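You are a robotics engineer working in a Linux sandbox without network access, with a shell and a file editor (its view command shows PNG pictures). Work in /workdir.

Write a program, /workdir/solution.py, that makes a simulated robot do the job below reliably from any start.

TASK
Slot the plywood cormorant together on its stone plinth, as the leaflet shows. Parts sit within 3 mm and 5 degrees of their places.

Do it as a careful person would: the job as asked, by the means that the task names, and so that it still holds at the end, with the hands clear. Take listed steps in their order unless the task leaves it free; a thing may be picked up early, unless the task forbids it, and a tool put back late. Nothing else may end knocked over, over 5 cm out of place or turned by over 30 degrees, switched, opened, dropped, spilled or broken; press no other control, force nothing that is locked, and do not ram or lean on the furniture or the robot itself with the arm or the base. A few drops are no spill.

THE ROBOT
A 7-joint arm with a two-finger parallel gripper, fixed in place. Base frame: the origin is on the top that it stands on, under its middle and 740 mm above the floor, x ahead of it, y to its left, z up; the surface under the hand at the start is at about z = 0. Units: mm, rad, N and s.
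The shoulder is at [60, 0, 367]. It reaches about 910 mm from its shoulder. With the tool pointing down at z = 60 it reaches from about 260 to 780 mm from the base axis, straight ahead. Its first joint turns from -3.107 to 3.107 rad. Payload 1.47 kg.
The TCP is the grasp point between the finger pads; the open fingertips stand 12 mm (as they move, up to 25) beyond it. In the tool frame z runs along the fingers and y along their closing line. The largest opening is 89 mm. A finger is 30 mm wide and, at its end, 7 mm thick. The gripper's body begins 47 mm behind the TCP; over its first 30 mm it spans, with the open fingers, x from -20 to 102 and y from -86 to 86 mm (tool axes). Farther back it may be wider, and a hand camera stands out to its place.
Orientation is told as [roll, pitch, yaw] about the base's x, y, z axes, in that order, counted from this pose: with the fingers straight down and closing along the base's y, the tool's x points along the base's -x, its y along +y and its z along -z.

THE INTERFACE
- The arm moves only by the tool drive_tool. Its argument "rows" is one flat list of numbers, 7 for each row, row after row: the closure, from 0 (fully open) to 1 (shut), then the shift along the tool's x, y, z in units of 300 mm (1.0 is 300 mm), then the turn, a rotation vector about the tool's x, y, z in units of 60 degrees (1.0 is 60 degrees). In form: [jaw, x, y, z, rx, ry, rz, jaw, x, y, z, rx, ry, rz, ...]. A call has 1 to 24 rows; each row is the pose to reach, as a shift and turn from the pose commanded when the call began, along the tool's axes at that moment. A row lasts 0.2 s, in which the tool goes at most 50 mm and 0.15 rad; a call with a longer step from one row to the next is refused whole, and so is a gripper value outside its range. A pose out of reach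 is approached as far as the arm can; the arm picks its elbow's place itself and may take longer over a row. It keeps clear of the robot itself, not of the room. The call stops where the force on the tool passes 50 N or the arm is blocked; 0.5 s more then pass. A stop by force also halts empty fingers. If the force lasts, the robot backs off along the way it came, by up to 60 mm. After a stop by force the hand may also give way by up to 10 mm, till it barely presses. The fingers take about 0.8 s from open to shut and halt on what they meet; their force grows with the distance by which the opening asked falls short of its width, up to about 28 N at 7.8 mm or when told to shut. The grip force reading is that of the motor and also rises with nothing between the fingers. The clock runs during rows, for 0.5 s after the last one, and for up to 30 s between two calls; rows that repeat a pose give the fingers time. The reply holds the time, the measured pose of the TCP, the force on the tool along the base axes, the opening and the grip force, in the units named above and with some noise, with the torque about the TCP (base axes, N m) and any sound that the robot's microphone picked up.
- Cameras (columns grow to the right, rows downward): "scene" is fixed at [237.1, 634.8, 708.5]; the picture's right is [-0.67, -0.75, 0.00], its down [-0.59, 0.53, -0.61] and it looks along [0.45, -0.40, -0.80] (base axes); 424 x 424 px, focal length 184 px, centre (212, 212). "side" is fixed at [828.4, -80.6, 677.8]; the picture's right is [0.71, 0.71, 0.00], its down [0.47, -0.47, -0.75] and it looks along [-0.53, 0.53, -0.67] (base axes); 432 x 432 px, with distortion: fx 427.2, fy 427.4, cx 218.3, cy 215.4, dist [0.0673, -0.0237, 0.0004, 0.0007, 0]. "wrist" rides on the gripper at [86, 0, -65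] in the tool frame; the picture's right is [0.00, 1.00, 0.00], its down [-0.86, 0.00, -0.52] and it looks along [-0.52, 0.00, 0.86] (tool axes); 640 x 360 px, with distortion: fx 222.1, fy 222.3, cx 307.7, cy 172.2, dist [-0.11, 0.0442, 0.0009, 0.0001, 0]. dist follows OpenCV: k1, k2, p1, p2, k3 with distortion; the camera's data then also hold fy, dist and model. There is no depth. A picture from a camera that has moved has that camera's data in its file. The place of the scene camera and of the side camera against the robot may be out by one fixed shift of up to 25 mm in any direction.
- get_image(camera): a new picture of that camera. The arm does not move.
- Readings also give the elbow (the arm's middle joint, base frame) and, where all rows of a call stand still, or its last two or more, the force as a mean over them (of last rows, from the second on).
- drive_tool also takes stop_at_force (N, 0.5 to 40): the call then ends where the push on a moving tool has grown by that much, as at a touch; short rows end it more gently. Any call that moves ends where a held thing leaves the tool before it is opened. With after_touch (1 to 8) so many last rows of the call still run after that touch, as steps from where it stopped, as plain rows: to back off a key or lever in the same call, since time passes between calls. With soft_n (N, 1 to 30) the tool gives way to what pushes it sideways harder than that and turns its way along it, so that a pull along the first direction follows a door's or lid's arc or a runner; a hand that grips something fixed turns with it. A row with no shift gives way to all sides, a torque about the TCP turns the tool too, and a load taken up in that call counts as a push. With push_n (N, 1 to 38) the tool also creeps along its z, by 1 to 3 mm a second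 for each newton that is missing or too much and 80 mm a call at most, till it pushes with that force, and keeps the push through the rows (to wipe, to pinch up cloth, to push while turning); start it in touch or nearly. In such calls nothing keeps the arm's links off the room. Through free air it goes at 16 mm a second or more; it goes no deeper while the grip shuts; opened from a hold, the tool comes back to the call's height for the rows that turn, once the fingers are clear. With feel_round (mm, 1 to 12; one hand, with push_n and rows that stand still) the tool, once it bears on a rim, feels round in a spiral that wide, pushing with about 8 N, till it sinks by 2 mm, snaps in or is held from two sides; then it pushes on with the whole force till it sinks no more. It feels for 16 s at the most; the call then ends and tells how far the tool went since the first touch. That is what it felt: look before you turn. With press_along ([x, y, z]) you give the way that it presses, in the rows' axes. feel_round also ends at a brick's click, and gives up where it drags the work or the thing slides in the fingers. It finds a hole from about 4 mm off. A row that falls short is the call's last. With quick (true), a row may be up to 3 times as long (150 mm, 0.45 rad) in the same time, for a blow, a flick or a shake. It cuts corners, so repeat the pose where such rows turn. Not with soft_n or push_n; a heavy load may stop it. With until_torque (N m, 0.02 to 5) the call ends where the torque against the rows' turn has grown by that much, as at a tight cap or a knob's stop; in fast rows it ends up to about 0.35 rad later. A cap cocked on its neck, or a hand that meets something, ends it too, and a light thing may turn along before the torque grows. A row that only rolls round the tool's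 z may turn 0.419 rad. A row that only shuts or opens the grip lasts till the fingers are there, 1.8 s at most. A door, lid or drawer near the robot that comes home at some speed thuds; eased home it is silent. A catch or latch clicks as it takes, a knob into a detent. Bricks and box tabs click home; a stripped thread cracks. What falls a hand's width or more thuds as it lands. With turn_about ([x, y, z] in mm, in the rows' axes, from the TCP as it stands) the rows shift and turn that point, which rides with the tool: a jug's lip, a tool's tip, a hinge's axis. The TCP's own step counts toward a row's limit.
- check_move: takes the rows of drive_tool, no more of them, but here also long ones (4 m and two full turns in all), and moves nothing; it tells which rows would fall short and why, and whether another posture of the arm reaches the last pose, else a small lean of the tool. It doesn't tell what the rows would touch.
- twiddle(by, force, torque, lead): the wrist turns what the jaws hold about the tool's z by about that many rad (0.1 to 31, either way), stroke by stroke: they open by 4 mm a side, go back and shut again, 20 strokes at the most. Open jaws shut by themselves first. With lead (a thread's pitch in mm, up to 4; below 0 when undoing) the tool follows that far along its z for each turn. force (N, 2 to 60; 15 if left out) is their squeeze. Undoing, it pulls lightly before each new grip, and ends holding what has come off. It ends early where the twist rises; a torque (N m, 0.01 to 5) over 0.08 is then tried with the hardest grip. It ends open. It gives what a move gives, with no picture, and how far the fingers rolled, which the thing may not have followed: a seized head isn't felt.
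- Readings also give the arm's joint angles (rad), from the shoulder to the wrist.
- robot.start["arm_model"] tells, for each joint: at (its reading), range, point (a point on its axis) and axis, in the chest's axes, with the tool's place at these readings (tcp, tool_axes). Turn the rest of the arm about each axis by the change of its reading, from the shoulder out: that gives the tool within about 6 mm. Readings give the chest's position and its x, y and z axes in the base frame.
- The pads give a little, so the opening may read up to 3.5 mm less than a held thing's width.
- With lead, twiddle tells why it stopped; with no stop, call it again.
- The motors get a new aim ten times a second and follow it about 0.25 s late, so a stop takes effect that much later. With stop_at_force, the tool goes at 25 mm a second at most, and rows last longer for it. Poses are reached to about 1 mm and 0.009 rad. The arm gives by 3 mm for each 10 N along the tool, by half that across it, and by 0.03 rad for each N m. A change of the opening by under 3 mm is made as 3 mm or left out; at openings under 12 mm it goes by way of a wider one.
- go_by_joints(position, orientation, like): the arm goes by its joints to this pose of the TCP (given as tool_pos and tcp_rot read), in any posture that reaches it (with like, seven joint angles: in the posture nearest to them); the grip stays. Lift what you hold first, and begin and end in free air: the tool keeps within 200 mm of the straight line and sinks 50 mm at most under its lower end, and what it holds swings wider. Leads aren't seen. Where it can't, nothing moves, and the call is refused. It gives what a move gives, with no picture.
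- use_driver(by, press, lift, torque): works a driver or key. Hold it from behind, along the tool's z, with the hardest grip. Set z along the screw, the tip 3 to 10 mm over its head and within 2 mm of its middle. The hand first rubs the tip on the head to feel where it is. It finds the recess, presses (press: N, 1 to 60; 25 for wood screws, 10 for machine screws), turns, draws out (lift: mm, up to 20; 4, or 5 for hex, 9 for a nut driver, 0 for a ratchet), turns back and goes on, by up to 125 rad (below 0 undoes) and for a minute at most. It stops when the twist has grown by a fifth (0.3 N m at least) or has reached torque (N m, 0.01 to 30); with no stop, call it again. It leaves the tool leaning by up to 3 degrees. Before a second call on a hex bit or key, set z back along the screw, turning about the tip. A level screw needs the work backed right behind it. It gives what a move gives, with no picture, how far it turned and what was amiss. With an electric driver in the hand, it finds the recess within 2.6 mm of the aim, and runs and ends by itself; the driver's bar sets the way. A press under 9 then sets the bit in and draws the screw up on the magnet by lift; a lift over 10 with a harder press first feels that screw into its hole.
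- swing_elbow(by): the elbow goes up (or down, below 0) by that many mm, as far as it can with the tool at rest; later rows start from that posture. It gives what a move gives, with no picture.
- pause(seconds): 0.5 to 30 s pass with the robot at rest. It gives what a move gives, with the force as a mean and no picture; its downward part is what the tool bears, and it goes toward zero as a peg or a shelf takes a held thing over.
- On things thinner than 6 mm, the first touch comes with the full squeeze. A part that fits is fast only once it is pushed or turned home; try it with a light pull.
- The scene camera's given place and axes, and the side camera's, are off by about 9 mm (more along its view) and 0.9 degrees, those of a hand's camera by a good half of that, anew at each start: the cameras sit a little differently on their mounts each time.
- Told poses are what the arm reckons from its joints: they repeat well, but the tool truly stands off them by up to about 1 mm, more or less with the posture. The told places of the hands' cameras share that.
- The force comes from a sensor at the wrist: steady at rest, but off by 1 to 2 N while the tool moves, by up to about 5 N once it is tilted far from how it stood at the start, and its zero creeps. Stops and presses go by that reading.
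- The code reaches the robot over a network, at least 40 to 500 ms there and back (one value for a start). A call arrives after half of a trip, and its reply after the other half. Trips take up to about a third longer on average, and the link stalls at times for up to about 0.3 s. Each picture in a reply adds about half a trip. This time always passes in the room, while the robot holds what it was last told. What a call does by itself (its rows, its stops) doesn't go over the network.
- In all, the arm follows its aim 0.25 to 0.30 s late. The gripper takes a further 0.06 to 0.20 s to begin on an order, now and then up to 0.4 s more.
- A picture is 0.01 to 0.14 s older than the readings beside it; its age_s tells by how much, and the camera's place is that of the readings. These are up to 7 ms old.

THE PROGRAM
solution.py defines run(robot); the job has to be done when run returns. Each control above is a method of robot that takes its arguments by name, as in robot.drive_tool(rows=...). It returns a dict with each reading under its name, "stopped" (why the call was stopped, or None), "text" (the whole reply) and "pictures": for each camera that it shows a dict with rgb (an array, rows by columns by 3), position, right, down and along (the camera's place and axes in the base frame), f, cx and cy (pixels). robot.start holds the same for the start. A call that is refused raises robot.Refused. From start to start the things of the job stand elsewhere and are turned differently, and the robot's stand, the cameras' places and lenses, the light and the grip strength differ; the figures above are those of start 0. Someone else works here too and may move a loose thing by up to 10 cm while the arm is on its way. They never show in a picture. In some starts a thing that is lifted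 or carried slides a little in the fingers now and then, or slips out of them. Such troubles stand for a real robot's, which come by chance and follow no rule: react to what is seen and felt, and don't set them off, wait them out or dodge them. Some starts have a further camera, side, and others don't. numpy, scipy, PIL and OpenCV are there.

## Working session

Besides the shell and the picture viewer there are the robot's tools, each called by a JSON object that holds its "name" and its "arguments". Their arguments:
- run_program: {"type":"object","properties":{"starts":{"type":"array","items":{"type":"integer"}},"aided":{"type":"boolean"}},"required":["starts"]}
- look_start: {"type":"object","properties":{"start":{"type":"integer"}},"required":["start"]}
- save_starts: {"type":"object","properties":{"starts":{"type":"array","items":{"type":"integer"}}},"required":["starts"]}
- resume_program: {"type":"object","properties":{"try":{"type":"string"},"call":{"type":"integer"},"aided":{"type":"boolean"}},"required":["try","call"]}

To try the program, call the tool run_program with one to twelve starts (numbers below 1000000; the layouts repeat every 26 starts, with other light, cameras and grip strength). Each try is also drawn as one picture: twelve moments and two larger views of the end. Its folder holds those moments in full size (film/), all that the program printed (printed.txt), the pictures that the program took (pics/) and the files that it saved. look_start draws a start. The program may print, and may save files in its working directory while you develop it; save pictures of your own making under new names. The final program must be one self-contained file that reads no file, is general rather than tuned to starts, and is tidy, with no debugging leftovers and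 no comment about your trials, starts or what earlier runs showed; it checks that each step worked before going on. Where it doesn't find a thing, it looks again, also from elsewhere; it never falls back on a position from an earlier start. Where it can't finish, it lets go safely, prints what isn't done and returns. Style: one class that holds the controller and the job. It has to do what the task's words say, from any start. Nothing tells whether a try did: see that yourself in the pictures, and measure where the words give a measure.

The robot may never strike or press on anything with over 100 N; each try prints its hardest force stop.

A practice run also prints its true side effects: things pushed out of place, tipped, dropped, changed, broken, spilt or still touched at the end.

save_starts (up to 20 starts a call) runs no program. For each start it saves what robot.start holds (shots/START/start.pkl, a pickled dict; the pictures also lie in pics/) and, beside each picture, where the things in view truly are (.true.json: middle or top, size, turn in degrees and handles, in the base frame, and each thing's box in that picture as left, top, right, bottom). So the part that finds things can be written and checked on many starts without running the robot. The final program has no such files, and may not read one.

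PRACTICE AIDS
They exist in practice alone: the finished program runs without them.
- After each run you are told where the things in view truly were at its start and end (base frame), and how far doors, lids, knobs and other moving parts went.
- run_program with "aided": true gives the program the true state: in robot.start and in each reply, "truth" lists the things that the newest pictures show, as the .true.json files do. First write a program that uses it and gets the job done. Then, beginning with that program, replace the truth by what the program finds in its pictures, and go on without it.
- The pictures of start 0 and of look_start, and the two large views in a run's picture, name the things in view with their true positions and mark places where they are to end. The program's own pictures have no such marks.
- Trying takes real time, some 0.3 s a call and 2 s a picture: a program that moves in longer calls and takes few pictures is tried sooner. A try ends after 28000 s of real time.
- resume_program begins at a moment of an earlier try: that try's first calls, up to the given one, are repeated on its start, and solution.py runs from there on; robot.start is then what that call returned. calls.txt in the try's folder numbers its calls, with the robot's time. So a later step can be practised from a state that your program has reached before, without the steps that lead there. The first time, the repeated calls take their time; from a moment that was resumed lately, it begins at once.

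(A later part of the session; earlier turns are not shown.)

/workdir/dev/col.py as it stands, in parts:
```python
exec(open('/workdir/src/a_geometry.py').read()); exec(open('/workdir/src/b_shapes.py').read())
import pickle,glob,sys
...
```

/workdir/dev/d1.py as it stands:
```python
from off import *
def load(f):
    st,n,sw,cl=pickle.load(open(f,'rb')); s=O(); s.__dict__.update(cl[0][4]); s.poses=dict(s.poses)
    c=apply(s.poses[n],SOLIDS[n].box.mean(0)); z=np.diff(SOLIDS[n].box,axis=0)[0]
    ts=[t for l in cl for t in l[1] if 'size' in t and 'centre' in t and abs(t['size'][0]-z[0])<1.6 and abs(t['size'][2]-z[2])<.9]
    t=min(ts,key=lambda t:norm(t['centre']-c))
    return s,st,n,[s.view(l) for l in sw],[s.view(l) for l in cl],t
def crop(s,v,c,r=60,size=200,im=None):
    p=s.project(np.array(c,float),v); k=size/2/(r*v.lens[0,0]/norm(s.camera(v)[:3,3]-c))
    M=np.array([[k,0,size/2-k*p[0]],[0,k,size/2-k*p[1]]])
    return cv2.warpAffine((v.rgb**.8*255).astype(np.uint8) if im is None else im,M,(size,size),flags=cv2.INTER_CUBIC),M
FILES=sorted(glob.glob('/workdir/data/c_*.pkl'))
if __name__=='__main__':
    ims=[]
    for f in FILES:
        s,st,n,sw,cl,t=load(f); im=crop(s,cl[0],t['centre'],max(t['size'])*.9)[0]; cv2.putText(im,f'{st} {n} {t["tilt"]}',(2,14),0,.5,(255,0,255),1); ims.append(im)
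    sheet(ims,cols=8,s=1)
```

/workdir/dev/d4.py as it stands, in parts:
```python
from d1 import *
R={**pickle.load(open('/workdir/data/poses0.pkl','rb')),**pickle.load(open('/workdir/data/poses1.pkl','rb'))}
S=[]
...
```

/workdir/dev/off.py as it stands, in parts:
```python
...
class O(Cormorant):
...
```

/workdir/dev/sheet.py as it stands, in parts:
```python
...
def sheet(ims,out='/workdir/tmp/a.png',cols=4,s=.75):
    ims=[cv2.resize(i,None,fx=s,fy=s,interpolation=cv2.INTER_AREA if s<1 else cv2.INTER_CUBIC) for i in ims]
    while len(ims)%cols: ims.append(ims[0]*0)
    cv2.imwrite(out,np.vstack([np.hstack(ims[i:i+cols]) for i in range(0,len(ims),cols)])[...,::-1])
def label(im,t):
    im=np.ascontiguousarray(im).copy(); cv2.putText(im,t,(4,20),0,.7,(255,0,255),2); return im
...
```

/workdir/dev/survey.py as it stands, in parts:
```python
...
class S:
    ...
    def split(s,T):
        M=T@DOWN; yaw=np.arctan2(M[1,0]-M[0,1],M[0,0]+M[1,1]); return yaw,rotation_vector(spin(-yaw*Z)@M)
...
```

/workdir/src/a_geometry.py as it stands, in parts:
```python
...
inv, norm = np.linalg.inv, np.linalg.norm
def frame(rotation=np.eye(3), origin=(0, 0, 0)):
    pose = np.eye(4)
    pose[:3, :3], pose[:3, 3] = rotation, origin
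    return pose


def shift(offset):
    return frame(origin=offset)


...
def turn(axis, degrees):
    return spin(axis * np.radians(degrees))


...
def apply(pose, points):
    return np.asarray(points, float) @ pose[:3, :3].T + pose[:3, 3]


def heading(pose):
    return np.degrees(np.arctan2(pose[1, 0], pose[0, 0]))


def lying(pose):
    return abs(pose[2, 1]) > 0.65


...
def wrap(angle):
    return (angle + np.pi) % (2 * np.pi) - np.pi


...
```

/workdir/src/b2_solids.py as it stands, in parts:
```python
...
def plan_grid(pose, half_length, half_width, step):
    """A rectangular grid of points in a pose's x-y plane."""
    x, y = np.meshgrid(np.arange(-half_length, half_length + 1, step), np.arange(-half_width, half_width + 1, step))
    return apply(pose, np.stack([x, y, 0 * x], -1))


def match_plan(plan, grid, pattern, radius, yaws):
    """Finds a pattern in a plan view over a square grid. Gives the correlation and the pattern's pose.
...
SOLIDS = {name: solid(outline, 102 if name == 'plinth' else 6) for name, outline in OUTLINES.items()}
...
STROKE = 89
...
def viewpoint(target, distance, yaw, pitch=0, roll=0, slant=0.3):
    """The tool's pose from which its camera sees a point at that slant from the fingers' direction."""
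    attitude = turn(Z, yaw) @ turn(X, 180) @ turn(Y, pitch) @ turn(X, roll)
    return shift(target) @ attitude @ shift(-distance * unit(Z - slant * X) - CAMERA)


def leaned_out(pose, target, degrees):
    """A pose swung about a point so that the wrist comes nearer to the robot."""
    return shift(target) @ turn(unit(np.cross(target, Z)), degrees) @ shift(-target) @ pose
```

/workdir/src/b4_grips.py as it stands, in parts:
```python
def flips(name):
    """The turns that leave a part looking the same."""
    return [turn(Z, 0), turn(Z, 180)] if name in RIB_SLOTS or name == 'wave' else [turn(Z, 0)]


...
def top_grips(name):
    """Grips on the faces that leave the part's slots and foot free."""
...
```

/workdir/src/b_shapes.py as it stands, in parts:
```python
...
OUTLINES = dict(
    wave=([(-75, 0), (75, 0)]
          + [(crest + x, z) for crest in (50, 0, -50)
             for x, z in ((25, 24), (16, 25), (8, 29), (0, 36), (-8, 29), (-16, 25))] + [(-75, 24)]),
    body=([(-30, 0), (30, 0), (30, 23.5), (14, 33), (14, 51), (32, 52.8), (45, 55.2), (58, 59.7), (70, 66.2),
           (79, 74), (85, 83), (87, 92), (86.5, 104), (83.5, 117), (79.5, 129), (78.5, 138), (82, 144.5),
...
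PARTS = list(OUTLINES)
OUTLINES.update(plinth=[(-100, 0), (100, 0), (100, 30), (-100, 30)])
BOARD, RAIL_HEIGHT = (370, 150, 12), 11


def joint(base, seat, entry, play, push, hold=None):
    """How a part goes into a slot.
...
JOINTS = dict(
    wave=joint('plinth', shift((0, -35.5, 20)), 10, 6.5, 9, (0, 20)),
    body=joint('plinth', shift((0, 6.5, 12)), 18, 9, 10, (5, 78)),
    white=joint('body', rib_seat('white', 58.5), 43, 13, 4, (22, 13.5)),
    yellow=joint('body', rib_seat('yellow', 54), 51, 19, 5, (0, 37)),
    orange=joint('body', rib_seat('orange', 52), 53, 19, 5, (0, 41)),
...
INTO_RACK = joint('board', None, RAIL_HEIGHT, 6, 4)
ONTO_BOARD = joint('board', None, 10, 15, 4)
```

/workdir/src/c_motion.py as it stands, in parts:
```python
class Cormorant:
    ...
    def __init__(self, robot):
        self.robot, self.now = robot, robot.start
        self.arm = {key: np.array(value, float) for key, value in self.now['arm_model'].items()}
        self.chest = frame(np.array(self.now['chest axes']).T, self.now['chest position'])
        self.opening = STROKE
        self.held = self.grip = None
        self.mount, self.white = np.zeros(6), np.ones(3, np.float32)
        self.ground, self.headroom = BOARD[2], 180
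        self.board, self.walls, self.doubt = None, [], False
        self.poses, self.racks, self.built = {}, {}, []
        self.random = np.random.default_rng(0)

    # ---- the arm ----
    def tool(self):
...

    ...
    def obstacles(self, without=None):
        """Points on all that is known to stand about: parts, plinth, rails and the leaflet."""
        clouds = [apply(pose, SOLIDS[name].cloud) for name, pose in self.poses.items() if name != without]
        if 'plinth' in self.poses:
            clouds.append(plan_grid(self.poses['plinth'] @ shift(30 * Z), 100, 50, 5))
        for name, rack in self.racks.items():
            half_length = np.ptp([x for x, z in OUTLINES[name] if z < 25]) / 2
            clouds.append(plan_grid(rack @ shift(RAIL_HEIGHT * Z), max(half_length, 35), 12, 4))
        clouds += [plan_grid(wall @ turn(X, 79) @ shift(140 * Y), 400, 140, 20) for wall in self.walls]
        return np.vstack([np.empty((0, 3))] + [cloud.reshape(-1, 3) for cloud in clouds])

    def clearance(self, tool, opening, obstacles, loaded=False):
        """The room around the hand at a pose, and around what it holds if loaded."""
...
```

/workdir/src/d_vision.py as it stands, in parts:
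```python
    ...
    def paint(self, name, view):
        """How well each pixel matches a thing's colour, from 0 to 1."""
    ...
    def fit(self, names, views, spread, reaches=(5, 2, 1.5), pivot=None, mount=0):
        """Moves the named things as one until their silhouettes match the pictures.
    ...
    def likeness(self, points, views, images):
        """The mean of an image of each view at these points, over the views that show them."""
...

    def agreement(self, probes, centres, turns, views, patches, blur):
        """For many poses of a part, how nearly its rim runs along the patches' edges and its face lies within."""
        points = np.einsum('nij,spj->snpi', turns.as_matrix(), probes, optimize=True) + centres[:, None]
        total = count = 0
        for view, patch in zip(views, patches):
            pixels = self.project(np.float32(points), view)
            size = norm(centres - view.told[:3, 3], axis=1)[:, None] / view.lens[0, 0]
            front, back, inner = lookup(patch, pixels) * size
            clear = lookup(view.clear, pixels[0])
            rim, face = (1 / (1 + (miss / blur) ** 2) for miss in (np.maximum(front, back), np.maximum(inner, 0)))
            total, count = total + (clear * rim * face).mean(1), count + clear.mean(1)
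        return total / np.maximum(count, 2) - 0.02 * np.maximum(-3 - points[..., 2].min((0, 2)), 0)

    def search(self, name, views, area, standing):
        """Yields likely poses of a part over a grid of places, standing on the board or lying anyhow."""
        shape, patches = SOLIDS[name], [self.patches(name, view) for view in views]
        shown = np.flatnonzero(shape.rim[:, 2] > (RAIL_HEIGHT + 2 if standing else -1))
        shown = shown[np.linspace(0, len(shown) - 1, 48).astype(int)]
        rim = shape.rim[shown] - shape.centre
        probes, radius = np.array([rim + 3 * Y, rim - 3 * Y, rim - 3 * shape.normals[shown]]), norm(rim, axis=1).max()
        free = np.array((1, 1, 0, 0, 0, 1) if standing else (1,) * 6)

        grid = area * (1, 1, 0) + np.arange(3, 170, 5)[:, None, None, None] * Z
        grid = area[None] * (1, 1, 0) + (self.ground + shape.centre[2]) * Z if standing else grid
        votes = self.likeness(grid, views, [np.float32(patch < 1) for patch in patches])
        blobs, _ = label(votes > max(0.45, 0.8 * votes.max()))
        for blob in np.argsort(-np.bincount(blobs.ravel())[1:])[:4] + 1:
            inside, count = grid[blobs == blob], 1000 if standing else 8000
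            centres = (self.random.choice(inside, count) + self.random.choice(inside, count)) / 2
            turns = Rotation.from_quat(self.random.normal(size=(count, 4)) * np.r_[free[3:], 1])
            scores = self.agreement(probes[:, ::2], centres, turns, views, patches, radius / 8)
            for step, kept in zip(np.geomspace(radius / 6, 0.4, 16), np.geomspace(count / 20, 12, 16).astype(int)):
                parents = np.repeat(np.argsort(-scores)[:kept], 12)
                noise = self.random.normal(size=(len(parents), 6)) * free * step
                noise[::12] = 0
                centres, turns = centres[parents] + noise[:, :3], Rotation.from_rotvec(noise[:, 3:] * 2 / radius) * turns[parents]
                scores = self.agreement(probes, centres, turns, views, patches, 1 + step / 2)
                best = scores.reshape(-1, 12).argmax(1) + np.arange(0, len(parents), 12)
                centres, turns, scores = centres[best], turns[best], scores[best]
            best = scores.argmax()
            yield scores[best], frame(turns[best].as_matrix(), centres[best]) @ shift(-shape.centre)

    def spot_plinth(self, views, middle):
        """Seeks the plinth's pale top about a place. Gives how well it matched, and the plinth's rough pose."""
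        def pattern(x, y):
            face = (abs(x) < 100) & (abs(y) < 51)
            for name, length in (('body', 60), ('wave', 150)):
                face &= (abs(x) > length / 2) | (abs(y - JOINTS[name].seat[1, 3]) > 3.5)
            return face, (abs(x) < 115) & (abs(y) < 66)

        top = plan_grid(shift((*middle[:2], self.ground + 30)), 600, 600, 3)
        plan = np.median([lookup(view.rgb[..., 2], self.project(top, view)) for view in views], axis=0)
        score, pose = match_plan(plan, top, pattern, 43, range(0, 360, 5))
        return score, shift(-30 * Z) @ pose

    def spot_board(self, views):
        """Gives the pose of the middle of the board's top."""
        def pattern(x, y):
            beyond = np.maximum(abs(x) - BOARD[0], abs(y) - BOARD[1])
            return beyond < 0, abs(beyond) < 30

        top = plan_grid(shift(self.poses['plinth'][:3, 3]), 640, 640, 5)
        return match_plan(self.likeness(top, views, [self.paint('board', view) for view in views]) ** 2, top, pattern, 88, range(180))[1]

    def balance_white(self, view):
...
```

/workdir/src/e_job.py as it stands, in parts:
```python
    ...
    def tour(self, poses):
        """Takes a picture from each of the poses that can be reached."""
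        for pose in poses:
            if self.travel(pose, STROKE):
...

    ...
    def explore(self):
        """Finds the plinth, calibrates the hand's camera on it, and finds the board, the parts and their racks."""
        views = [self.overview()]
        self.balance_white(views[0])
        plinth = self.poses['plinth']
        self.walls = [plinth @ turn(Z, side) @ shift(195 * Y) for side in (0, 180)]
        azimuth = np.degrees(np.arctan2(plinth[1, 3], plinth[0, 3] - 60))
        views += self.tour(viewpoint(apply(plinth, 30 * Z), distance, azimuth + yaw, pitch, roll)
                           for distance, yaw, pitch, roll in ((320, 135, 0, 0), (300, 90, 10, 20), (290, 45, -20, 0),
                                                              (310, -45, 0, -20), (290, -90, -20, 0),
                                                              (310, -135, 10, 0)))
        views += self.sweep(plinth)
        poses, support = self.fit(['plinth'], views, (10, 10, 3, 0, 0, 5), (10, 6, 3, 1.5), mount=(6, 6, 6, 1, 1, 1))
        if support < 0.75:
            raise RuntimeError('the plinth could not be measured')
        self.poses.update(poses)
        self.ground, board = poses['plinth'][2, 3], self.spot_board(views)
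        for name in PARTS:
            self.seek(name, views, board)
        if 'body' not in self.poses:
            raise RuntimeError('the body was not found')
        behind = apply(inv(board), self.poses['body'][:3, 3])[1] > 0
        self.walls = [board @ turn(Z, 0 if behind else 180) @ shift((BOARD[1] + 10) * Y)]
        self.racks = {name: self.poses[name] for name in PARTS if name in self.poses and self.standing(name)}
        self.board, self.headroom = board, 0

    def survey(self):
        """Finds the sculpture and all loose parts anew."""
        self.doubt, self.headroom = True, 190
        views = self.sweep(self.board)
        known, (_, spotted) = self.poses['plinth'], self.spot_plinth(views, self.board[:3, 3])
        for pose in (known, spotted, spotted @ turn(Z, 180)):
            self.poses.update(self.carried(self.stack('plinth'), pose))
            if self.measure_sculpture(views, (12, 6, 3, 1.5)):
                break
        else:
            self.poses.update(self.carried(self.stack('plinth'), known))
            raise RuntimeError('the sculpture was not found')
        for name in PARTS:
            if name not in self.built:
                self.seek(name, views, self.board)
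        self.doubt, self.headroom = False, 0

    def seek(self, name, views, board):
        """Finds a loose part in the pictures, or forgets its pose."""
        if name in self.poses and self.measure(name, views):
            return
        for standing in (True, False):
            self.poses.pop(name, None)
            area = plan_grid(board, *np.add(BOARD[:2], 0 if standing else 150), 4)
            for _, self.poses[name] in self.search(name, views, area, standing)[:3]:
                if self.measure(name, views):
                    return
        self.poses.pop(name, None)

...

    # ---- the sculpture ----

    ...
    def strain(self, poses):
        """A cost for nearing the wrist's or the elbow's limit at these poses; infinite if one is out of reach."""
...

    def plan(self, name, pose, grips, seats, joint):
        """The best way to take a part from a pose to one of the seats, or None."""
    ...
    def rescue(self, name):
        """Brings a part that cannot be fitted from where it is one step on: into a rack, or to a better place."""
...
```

View /workdir/start0/pics/000_scene.png

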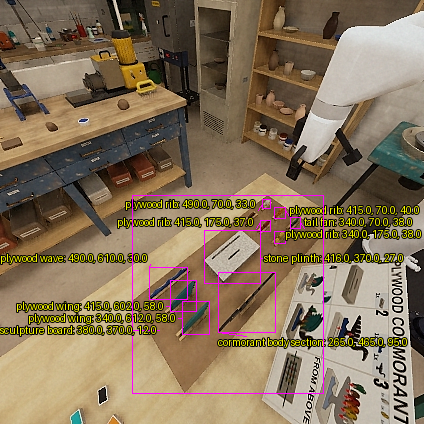

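```bash
cd /workdir; cat > /tmp/sup.py <<'E'
import glob,re,collections,numpy as np
R=collections.defaultdict(list); I=collections.defaultdict(list)
for f in glob.glob('/workdir/runs/01[56]_*/full.txt'):
    L=open(f).read().split('\n')
    for i,l in enumerate(L):
        m=re.match(r'\d+ located (\w+)',l)
        if m: R[m[1]].append((float(L[i-2].split()[-1]) if 'fit' in L[i-2] else 0,float(L[i-1].split()[-1])))
        m=re.match(r'\d+ INSPECT (\w+) True',l)
        if m: I[m[1]].append(float(L[i-1].split()[-1]))
for n,v in R.items():
    v=np.array(v); print(n,len(v),'upright',np.sort(v[:,1])[[0,1,2,len(v)//2]],'free-upright',np.sort(v[:,0]-v[:,1])[-3:].round(2),'inspect',np.sort(I[n])[:3])
E
python /tmp/sup.py; cat dev/d10.py; nproc
```

```text
wave 18 upright [0.67 0.88 0.94 0.98] free-upright [0.   0.01 0.02] inspect [0.93 0.94 0.94]
body 16 upright [0.69 0.7  0.7  0.76] free-upright [0.02 0.02 0.03] inspect [0.75 0.77 0.8 ]
white 20 upright [0.5  0.5  0.54 0.85] free-upright [0.04 0.07 0.26] inspect [0.55 0.57 0.66]
orange 16 upright [0.48 0.55 0.59 0.74] free-upright [0.04 0.06 0.08] inspect [0.46 0.61 0.66]
red 17 upright [0.46 0.48 0.67 0.75] free-upright [0.07 0.09 0.3 ] inspect [0.71 0.74 0.75]
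brown 14 upright [0.54 0.68 0.71 0.84] free-upright [0.04 0.07 0.08] inspect [0.85 0.92 0.93]
tail 13 upright [0.84 0.85 0.86 0.94] free-upright [0.   0.01 0.02] inspect [0.78 0.82 0.9 ]
wing1 15 upright [0.22 0.68 0.72 0.83] free-upright [0.04 0.05 0.55] inspect [0.77 0.77 0.85]
wing2 14 upright [0.2  0.32 0.73 0.92] free-upright [0.04 0.17 0.45] inspect [0.62 0.72 0.8 ]
yellow 14 upright [0.7  0.74 0.75 0.77] free-upright [0.05 0.05 0.08] inspect [0.63 0.65 0.71]
from off import *
L=pickle.load(open('/workdir/runs/015_start13/log.pkl','rb')); s=O(); s.__dict__.update(L[-1][4]); vs=[(i,s.view(l)) for i,l in enumerate(L)]
ims=[]
for n in PARTS:
    R=s.racks[n]; W=600; k=3.2; x,y=np.meshgrid((np.arange(W)-W/2)/k,(np.arange(160)-80)/k); G=apply(R,np.stack([x,y,0*x+11.5],-1))
    c=[(norm((v.told[:3,3]-R[:3,3])*(1,1,.3)),i) for i,v in vs if (n in L[i][4]['built'] or n=='wing2' and i>len(L)-3) and lookup(v.clear,s.project(G[::40,::60],v)).mean()>.95]
    if not c: continue
    v=vs[min(c)[1]][1]; im=(np.clip(cv2.remap(v.rgb,np.float32(s.project(G,v)),None,cv2.INTER_CUBIC),0,1)*255).astype(np.uint8)
    for g in range(-90,91,10):
        for h in range(-20,21,10): cv2.circle(im,(int(W/2+g*k),int(80+h*k)),1+(g==0),(0,0,255),-1)
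    ims.append(caption(im,n))
sheet(ims,cols=2,s=1.2)
for f in sorted(glob.glob('/workdir/runs/015_*/log.pkl')):
    st=pickle.load(open(f,'rb'))[14][4]; print(np.array([apply(inv(st['board']),st['racks'][n][:3,3])[:2] for n in PARTS]).round().astype(int).tolist())
2
```

```bash
cd /workdir; cp -r src /workdir/tmp/src_bak1; python - <<'E'
import re
def sub(f,a,b):
    s=open(f).read(); assert s.count(a)==1,(f,a,s.count(a)); open(f,'w').write(s.replace(a,b))
def between(f,a,b,new):
    s=open(f).read(); i=s.index(a); j=s.index(b,i); open(f,'w').write(s[:i]+new+s[j:])
V='src/d_vision.py'; J='src/e_job.py'; M='src/c_motion.py'; B='src/b_shapes.py'
sub(B,"BOARD, RAIL_HEIGHT = (370, 150, 12), 11\n","BOARD, RAIL_HEIGHT = (370, 150, 12), 11\nRAIL_ENDS = {**dict.fromkeys(PARTS, (-36, 36)), 'wave': (-80, 80), 'wing1': (-34, 70), 'wing2': (-34, 70)}\n")
sub(B,"ONTO_BOARD = joint('board', None, 10, 15, 4)","ONTO_BOARD = joint('board', None, 20, 60, 4)")
sub(M,"""            half_length = np.ptp([x for x, z in OUTLINES[name] if z < 25]) / 2
            clouds.append(plan_grid(rack @ shift(RAIL_HEIGHT * Z), max(half_length, 35), 12, 4))
""","""            first, last = RAIL_ENDS[name]
            clouds += [plan_grid(rack @ shift(((first + last) / 2, 0, z)), (last - first) / 2, 12, 4)
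                       for z in (RAIL_HEIGHT / 2, RAIL_HEIGHT)]
""")
sub(M,"self.poses, self.racks, self.built = {}, {}, []\n","self.poses, self.racks, self.built = {}, {}, []\n        self.handled, self.decoys = set(), []\n")
between(V,"    def search(","    def spot_plinth",'''    def search(self, name, views, area, standing):
        """Yields likely poses of a part over a grid of places, standing on the board or lying anyhow."""
        shape, patches = SOLIDS[name], [self.patches(name, view) for view in views]
        shown = np.flatnonzero(shape.rim[:, 2] > (RAIL_HEIGHT + 2 if standing else -1))
        shown = shown[np.linspace(0, len(shown) - 1, 48).astype(int)]
        rim = shape.rim[shown] - shape.centre
        probes, radius = np.array([rim + 3 * Y, rim - 3 * Y, rim - 3 * shape.normals[shown]]), norm(rim, axis=1).max()
        free = np.array((1, 1, 0, 0, 0, 1) if standing else (1,) * 6)
        heights = np.array([self.ground + shape.centre[2]]) if standing else np.arange(3, 170, 5)
        for inside in self.blobs(name, views, patches, area * (1, 1, 0) + heights[:, None, None, None] * Z):
            count = 1000 if standing else 8000
            centres = (self.random.choice(inside, count) + self.random.choice(inside, count)) / 2
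            turns = Rotation.from_quat(self.random.normal(size=(count, 4)) * np.r_[free[3:], 1])
            scores = self.agreement(probes[:, ::2], centres, turns, views, patches, radius / 8)
            for step, kept in zip(np.geomspace(radius / 6, 0.4, 16), np.geomspace(count / 20, 12, 16).astype(int)):
                parents = np.repeat(np.argsort(-scores)[:kept], 12)
                noise = self.random.normal(size=(len(parents), 6)) * free * step
                noise[::12] = 0
                centres = centres[parents] + noise[:, :3]
                turns = Rotation.from_rotvec(noise[:, 3:] * 2 / radius) * turns[parents]
                scores = self.agreement(probes, centres, turns, views, patches, 1 + step / 2)
                best = scores.reshape(-1, 12).argmax(1) + np.arange(0, len(parents), 12)
                centres, turns, scores = centres[best], turns[best], scores[best]
            best = scores.argmax()
            yield frame(turns[best].as_matrix(), centres[best]) @ shift(-shape.centre)

''')
sub(V,"    def agreement(",'''    def blobs(self, name, views, patches, grid):
        """The largest clusters of points in a grid that show in patches small enough to be the part."""
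        masks, area = [], np.prod(np.ptp(SOLIDS[name].box[:, ::2], axis=0))
        for view, patch in zip(views, patches):
            labels, _ = label(patch < 1)
            largest = 3 * area * (view.lens[0, 0] / (view.told[2, 3] - 60)) ** 2
            masks.append(np.float32((labels > 0) & (np.bincount(labels.ravel())[labels] < largest)))
        votes = self.likeness(grid, views, masks)
        for wall in self.walls if self.board is not None else ():
            votes[apply(inv(wall), grid)[..., 1] > 0] = 0
        for other, place in self.decoys:
            votes[(norm(grid - place, axis=-1) < 25) & (other == name)] = 0
        labels, _ = label(votes > max(0.45, 0.8 * votes.max()))
        return [grid[labels == index + 1] for index in np.argsort(-np.bincount(labels.ravel())[1:])[:4]]

    def agreement(''')
sub(V,"""        return match_plan(self.likeness(top, views, [self.paint('board', view) for view in views]) ** 2, top, pattern, 88, range(180))[1]
""","""        plan = self.likeness(top, views, [self.paint('board', view) for view in views]) ** 2
        return match_plan(plan, top, pattern, 88, range(180))[1]
""")
between(J,"    def seek(","    # ---- the sculpture",'''    def seek(self, name, views, areas, sure):
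        """Tells whether a loose part shows in the pictures, and corrects or forgets its pose.

        Unless its support where it was reaches sure, the grids of places in areas are searched one after another.
        """
        found = [(0.4, None)] + ([self.measure(name, self.poses[name], views)] if name in self.poses else [])
        for area, standing in itertools.product(areas, (True, False)):
            if max(support for support, _ in found) < sure:
                found += [self.measure(name, pose, views) for pose in self.search(name, views, area, standing)]
        _, pose = max(found, key=lambda result: result[0])
        if pose is not None:
            self.poses[name] = pose
        return pose is not None

    def standing(self, pose):
        return pose[2, 2] > 0.97 and abs(pose[2, 3] - self.ground) < 4

    def measure(self, name, guess, views):
        """Corrects a guess at a loose part's pose. Gives its support, a little more if it stands, and the pose."""
        self.poses[name] = guess
        poses, support = self.fit([name], views, (4, 4, 4, 5, 5, 5), pivot=guess @ shift(SOLIDS[name].centre))
        best = support, poses[name]
        if self.standing(guess):
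            self.poses[name] = shift((*guess[:2, 3], self.ground)) @ turn(Z, heading(guess))
            poses, support = self.fit([name], views, (5, 5, 0.5, 0, 0, 5))
            if support + 0.08 > best[0]:
                best = support + 0.08, shift((self.ground - poses[name][2, 3]) * Z) @ poses[name]
        del self.poses[name]
        return best

    def close_looks(self, name):
        """Takes pictures of a thing from nearby: from four sides, and then squarely at its faces."""
        pose, obstacles = self.poses[name], self.obstacles()
        target = apply(pose, SOLIDS[name].centre)
        facing = heading(pose @ turn(Z, 90)) if not lying(pose) else heading(pose)
        for slant, yaws in ((0.6, [facing + 45 + 90 * k for k in range(4)]), (0.95, [facing, facing + 180])):
            while yaws:
                yaw = min(yaws, key=lambda yaw: abs(wrap(np.radians(yaw - heading(self.tool())))))
                yaws.remove(yaw)
                poses = (leaned_out(viewpoint(target, distance, yaw, slant=slant), target, lean)
                         for lean in (0, 15, 30) for distance in range(190, 300, 25))
                roomy = (pose for pose in poses
                         if self.clearance(pose, STROKE, obstacles) > 22 and self.strain([pose]) < 3)
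                yield from itertools.islice(self.tour(roomy), 1)

    def locate(self, name):
        """Measures a loose part from nearby; one that may have moved gets all the looks and a search."""
        if name not in self.poses:
            self.doubt = True
            raise RuntimeError(f'the {name} part was not found')
        views, place = [], apply(self.poses[name], SOLIDS[name].centre)
        for view in self.close_looks(name):
            views.append(view)
            if len(views) > 1 and name not in self.handled:
                known = self.poses[name]
                support, pose = self.measure(name, known, views)
                if support > 0.6 and self.standing(pose):
                    self.poses[name] = pose
                    return
                self.poses[name] = known
        if len(views) < 2 or not self.seek(name, views, [plan_grid(shift(place), 70, 70, 4)], 1):
            self.decoys.append((name, place))
            self.doubt = True
            raise RuntimeError(f'the {name} part is not where it seemed to be')

''')
sub(J,"            self.seek(name, views, board)\n","            self.seek(name, views, [plan_grid(board, *BOARD[:2], 4)], 0.5)\n")
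sub(J,"name in self.poses and self.standing(name)}","name in self.poses and self.standing(self.poses[name])}")
sub(J,"                self.seek(name, views, self.board)\n","                areas = [plan_grid(self.board, BOARD[0] + margin, BOARD[1] + margin, 5) for margin in (10, 200)]\n                self.seek(name, views, areas, 0.55)\n")
E
cat > dev/d2.py <<'E'
from d1 import *
def err(s,n,T,t,vs):
    P=[q for v in vs for q in v.truth if q['name']=='stone plinth']; d=(P[0]['centre']-apply(s.poses['plinth'],15*Z))*(1,1,0) if P else 0
    c=apply(T,SOLIDS[n].box.mean(0))+d; tilt=np.degrees(np.arccos(np.clip(T[2,2],-1,1))); dy=(heading(T)-t['yaw']+90)%180-90
    return norm(c-t['centre']),tilt-t['tilt'],dy,c[2]-t['centre'][2]
def good(e,T): return e[0]<3.2 and abs(e[1])<7 and (abs(e[2])<8 or abs(T[2,0])>.8)
M=O.measure
def meas(s,n,g,v):
    r=M(s,n,g,v); s.sups.append(r[0]); return r
O.measure=meas
if __name__=='__main__':
  R={}
  for f in FILES[int(sys.argv[1])::2]:
    s,st,n,sw,cl,t=load(f); del s.poses[n]; t0=time.time(); s.decoys=[]; s.sups=[]
    ok=s.seek(n,sw,[plan_grid(s.board,BOARD[0]+m,BOARD[1]+m,5) for m in (10,200)],.55); a=err(s,n,s.poses[n],t,sw) if ok else (999,0); sa=max(s.sups,default=0); s.sups=[]; t1=time.time()
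    if a[0]>25: s.poses.pop(n,None)
    ok=s.seek(n,cl,[plan_grid(shift(t['centre']),70,70,4)],1); e=err(s,n,s.poses[n],t,sw) if ok else (999,0,0,0)
    R[f]=s.poses[n] if ok and good(e,s.poses[n]) else None
    if R[f] is None or a[0]>25: print(st,n,t['tilt'],'sweep',np.array(a[:2]).round(),'%.2f'%sa,'%.0fs %.0fs'%(t1-t0,time.time()-t1),'close',np.array(e).round(),'%.2f'%max(s.sups,default=0),'' if R[f] is not None else 'BAD','LOST'*bool(a[0]>25),flush=True)
  pickle.dump(R,open(f'/workdir/data/poses{sys.argv[1]}.pkl','wb'))
E
cd dev; export OMP_NUM_THREADS=1; time (python d2.py 0 & python d2.py 1; wait)
```

```text
12 brown 90 sweep [999   0] 0.34 13s 9s close [1. 0. 0. 0.] 0.81  LOST
12 wing1 6 sweep [105. 107.] 0.76 2s 8s close [105. 107.  15. -26.] 0.87 BAD LOST
15 wing1 62 sweep [999   0] 0.39 10s 7s close [ 1. -0.  0.  0.] 0.87  LOST
2 brown 0 sweep [  3. 176.] 0.76 4s 4s close [  3. 179.  -1.  -2.] 0.80 BAD 
2 wing1 148 sweep [999   0] 0.27 18s 8s close [1. 0. 1. 1.] 0.86  LOST
15 wing2 90 sweep [999   0] 0.23 16s 6s close [ 1. -0.  0.  0.] 0.81  LOST
9 red 0 sweep [999   0] 0.39 10s 2s close [ 1.  2. -1. -0.] 0.82  LOST
real	5m0.407s
user	9m14.359s
sys	0m26.192s
```

```bash
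cd /workdir/dev; export OMP_NUM_THREADS=1; cat > d3.py <<'E'
from d2 import *
ims=[]
for c in ('12_brown','15_wing1','2_wing1','15_wing2','9_red','2_brown'):
    s,st,n,sw,cl,t=load(f'/workdir/data/c_{c}.pkl'); del s.poses[n]; s.decoys=[]; s.sups=[]
    for v in sw+cl[:4]: ims.append(crop(s,v,t['centre'],max(t['size'])*.9,150)[0])
    while len(ims)%8: ims.append(ims[-1]*0)
    out=[]
    for g in s.search(n,sw,plan_grid(s.board,380,160,5),False):
        sup,p=s.measure(n,g,sw); out.append('%.2f/%.0f'%(sup,err(s,n,p,t,sw)[0]))
    print(c,out,apply(inv(s.board),t['centre']),len(sw))
sheet(ims,cols=8,s=1)
E
python d3.py; cat sheet.py
```

```text
12_brown ['0.29/3', '0.12/29', '0.13/20'] [-132.52  -32.93    3.76] 4
15_wing1 ['0.38/20', '0.74/1'] [231.03   4.23  33.14] 4
2_wing1 ['0.13/21', '0.07/12', '0.13/19', '0.12/28'] [278.94 -10.5   33.93] 4
15_wing2 ['0.11/70', '0.09/60', '0.05/81', '0.13/56'] [231.74  10.6   15.14] 4
9_red ['0.38/7', '0.39/6'] [-35.12 -26.62  93.08] 4
2_brown ['0.75/3', '0.32/150'] [-63.06 -27.5   92.93] 4
import pickle,numpy as np,cv2,sys
def sheet(ims,out='/workdir/tmp/a.png',cols=4,s=.75):
    ims=[cv2.resize(i,None,fx=s,fy=s,interpolation=cv2.INTER_AREA if s<1 else cv2.INTER_CUBIC) for i in ims]
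    while len(ims)%cols: ims.append(ims[0]*0)
    cv2.imwrite(out,np.vstack([np.hstack(ims[i:i+cols]) for i in range(0,len(ims),cols)])[...,::-1])
def label(im,t):
    im=np.ascontiguousarray(im).copy(); cv2.putText(im,t,(4,20),0,.7,(255,0,255),2); return im
if __name__=='__main__':
    L=pickle.load(open(f'/workdir/runs/{sys.argv[1]}/log.pkl','rb'))
    sheet([label(l[3]['rgb'],l[0]) for l in L if l[3] is not None and (len(sys.argv)<3 or l[0] in sys.argv[2:])])
```

View /workdir/tmp/a.png

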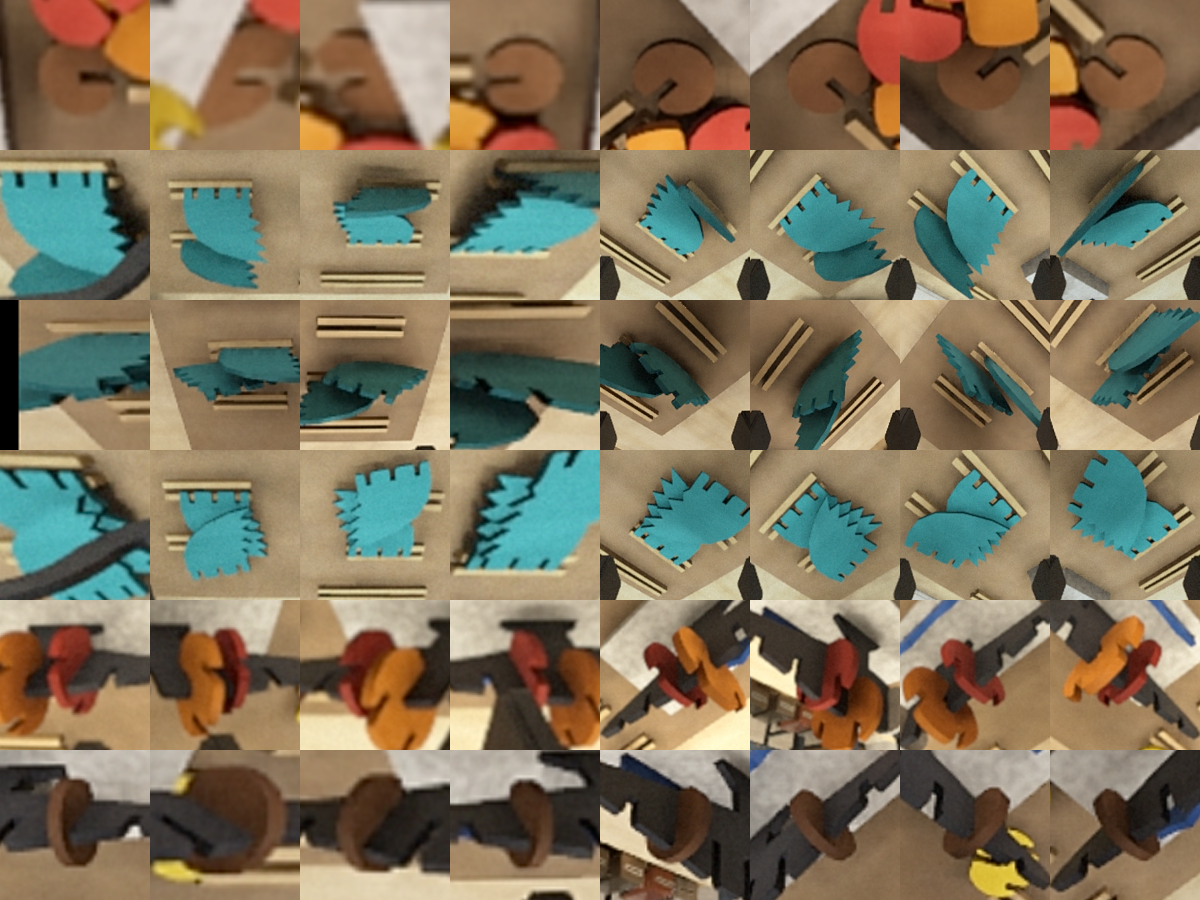

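```bash
cd /workdir; cat > dev/ed.py <<'E'
V='/workdir/src/d_vision.py'; J='/workdir/src/e_job.py'; M='/workdir/src/c_motion.py'; B='/workdir/src/b_shapes.py'; G='/workdir/src/b4_grips.py'; S='/workdir/src/b2_solids.py'; A='/workdir/src/a_geometry.py'; H='/workdir/dev/h.py'
def sub(f,a,b):
    s=open(f).read(); assert s.count(a)==1,(f,a,s.count(a)); open(f,'w').write(s.replace(a,b))
def between(f,a,b,new):
    s=open(f).read(); i=s.index(a); j=s.index(b,i); open(f,'w').write(s[:i]+new+s[j:])
E
cd dev; python - <<'E'
from ed import *
sub(J,'''    def seek(self, name, views, areas, sure):
        """Tells whether a loose part shows in the pictures, and corrects or forgets its pose.

        Unless its support where it was reaches sure, the grids of places in areas are searched one after another.
        """
        found = [(0.4, None)] +''','''    def seek(self, name, views, areas, least, sure):
        """Tells whether a loose part shows with the least support, and corrects or forgets its pose.

        Until its support is sure, the grids of places in areas are searched one after another.
        """
        found = [(least, None)] +''')
sub(J,"[plan_grid(board, *BOARD[:2], 4)], 0.5)","[plan_grid(board, *BOARD[:2], 4)], 0.3, 0.5)")
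sub(J,"areas, 0.55)","areas, 0.05, 0.55)")
sub(J,"70, 70, 4)], 1):","90, 90, 4)], 0.4, 1):")
E
cat > p1.py <<'E'
from d1 import *
R={**pickle.load(open('/workdir/data/poses0.pkl','rb')),**pickle.load(open('/workdir/data/poses1.pkl','rb'))}
class P(Cormorant):
    def transfer(s,n,grips,seats,joint):
        w=s.plan(n,s.poses[n],grips,seats,joint); s.calls+=1
        if w:
            s.acts.append(('rack' if joint is INTO_RACK else 'board')+'(%s c%.0f r%.0f t%.0f>%.0f)'%('face' if w.opening<=20 else 'edge',w.cost,w.rise,*[np.degrees(np.arccos(-(T@w.grip)[2,2])) for T in (s.poses[n],seats[w.index])])); s.poses[n]=seats[w.index]
        return bool(w)
    def seat(s,n):
        b=JOINTS[n].base
        return (s.poses[b] if b=='plinth' or b in s.built else s.seat(b))@JOINTS[n].seat
def make(f):
    st,n,sw,cl=pickle.load(open(f,'rb')); s=P(SimpleNamespace(start=pickle.load(open(f'/workdir/shots/{st}/start.pkl','rb')))); s.__dict__.update(cl[0][4]); s.headroom=0; s.now=cl[-1][2]
    s.poses={k:p for k,p in s.poses.items() if k=='plinth' or k in s.built}
    for k in PARTS[PARTS.index(n)+1:]:
        if k in s.racks: s.poses[k]=s.racks[k]
    s.poses[n]=R[f]; s.acts=[]; s.calls=0
    return s,st,n
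if __name__=='__main__':
  for f in FILES[int(sys.argv[1])::2]:
    if R[f] is None: continue
    s,st,n=make(f); t0=time.process_time(); p0=s.poses[n]
    for k in range(4):
        w=s.plan(n,s.poses[n],top_grips(n),[s.seat(n)@q for q in flips(n)],JOINTS[n])
        if w: s.acts.append('OK'); break
        try: s.rescue(n)
        except RuntimeError as e: s.acts.append('NONE'); break
    if s.acts!=['OK']: print(st,n,'%.0f'%np.degrees(np.arcsin(abs(p0[2,1]))),apply(inv(s.board)@p0,SOLIDS[n].centre).round(),*s.acts,'%.0fs'%(time.process_time()-t0),flush=True)
E
export OMP_NUM_THREADS=1; time (timeout 550 python p1.py 0 & timeout 550 python p1.py 1; wait)
```

```text
11 orange 55 [158. 120.  19.] rack(edge c3 r0 t15>40) OK 4s
11 tail 0 [192.  67.  24.] rack(edge c14 r0 t39>58) OK 5s
12 brown 89 [-133.  -33.    4.] board(edge c6 r0 t1>0) rack(edge c18 r4 t56>34) OK 22s
12 red 70 [-142.  -82.   13.] board(edge c8 r0 t51>32) rack(edge c12 r6 t50>40) OK 11s
12 wave 88 [ 195. -136.    4.] board(edge c29 r27 t30>32) rack(edge c14 r0 t50>41) OK 50s
12 wing2 82 [232.   3.  20.] board(edge c10 r12 t31>25) rack(edge c14 r0 t50>47) OK 23s
14 body 90 [-68.  -1.  33.] rack(edge c9 r0 t32>58) OK 9s
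14 white 35 [206. 122.  20.] board(edge c11 r0 t10>50) rack(edge c19 r4 t50>43) OK 69s
11 white 0 [185.  60.  22.] board(face c5 r0 t33>33) board(edge c2 r0 t28>28) board(edge c3 r2 t28>28) board(face c6 r0 t30>30) 273s
11 wing2 61 [  9. 103.  26.] board(edge c10 r0 t29>0) rack(edge c11 r1 t50>47) OK 20s
12 body 85 [102.  51.  14.] rack(edge c14 r0 t29>65) OK 8s
12 orange 78 [-174.  -66.   11.] board(edge c4 r0 t12>0) rack(edge c12 r2 t50>40) OK 16s
15 brown 89 [-192. -140.    4.] board(edge c15 r0 t1>1) board(edge c8 r0 t26>26) board(edge c7 r0 t1>1) board(edge c7 r0 t1>1) 164s
15 red 76 [-296.  -78.   10.] board(edge c2 r0 t14>0) rack(edge c18 r4 t50>41) OK 27s
15 wing2 90 [232.   7.  15.] board(edge c9 r0 t32>32) rack(edge c16 r0 t56>62) OK 23s
2 white 64 [-307.  -92.   14.] board(edge c1 r0 t7>25) rack(edge c19 r4 t50>43) OK 35s
5 tail 75 [-172.    7.   10.] board(edge c8 r0 t37>25) rack(edge c17 r4 t50>49) OK 13s
14 brown 89 [131.  77.   9.] board(edge c1 r0 t1>1) board(edge c7 r0 t1>1) board(edge c7 r0 t1>1) board(edge c7 r0 t1>1) 127s
14 red 90 [136.  67.   4.] board(edge c5 r0 t0>0) rack(edge c11 r6 t50>40) OK 20s
14 wave 69 [-177.   91.   12.] board(edge c11 r1 t21>0) rack(edge c17 r0 t56>36) OK 16s
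14 wing1 90 [-7. 79. 33.] board(edge c7 r11 t25>25) rack(edge c11 r1 t50>47) OK 28s
6 wing1 64 [-96.  43.  21.] board(edge c10 r0 t21>32) rack(edge c16 r3 t56>34) OK 77s
15 tail 89 [-288.   34.   16.] board(edge c3 r0 t1>0) rack(edge c15 r0 t50>43) OK 12s
15 wing1 62 [232.   0.  31.] rack(edge c4 r0 t27>47) OK 3s
8 white 90 [-115. -105.    5.] board(edge c4 r0 t0>0) rack(edge c17 r0 t50>40) OK 14s
real	9m10.012s
user	18m9.280s
sys	0m0.368s
```

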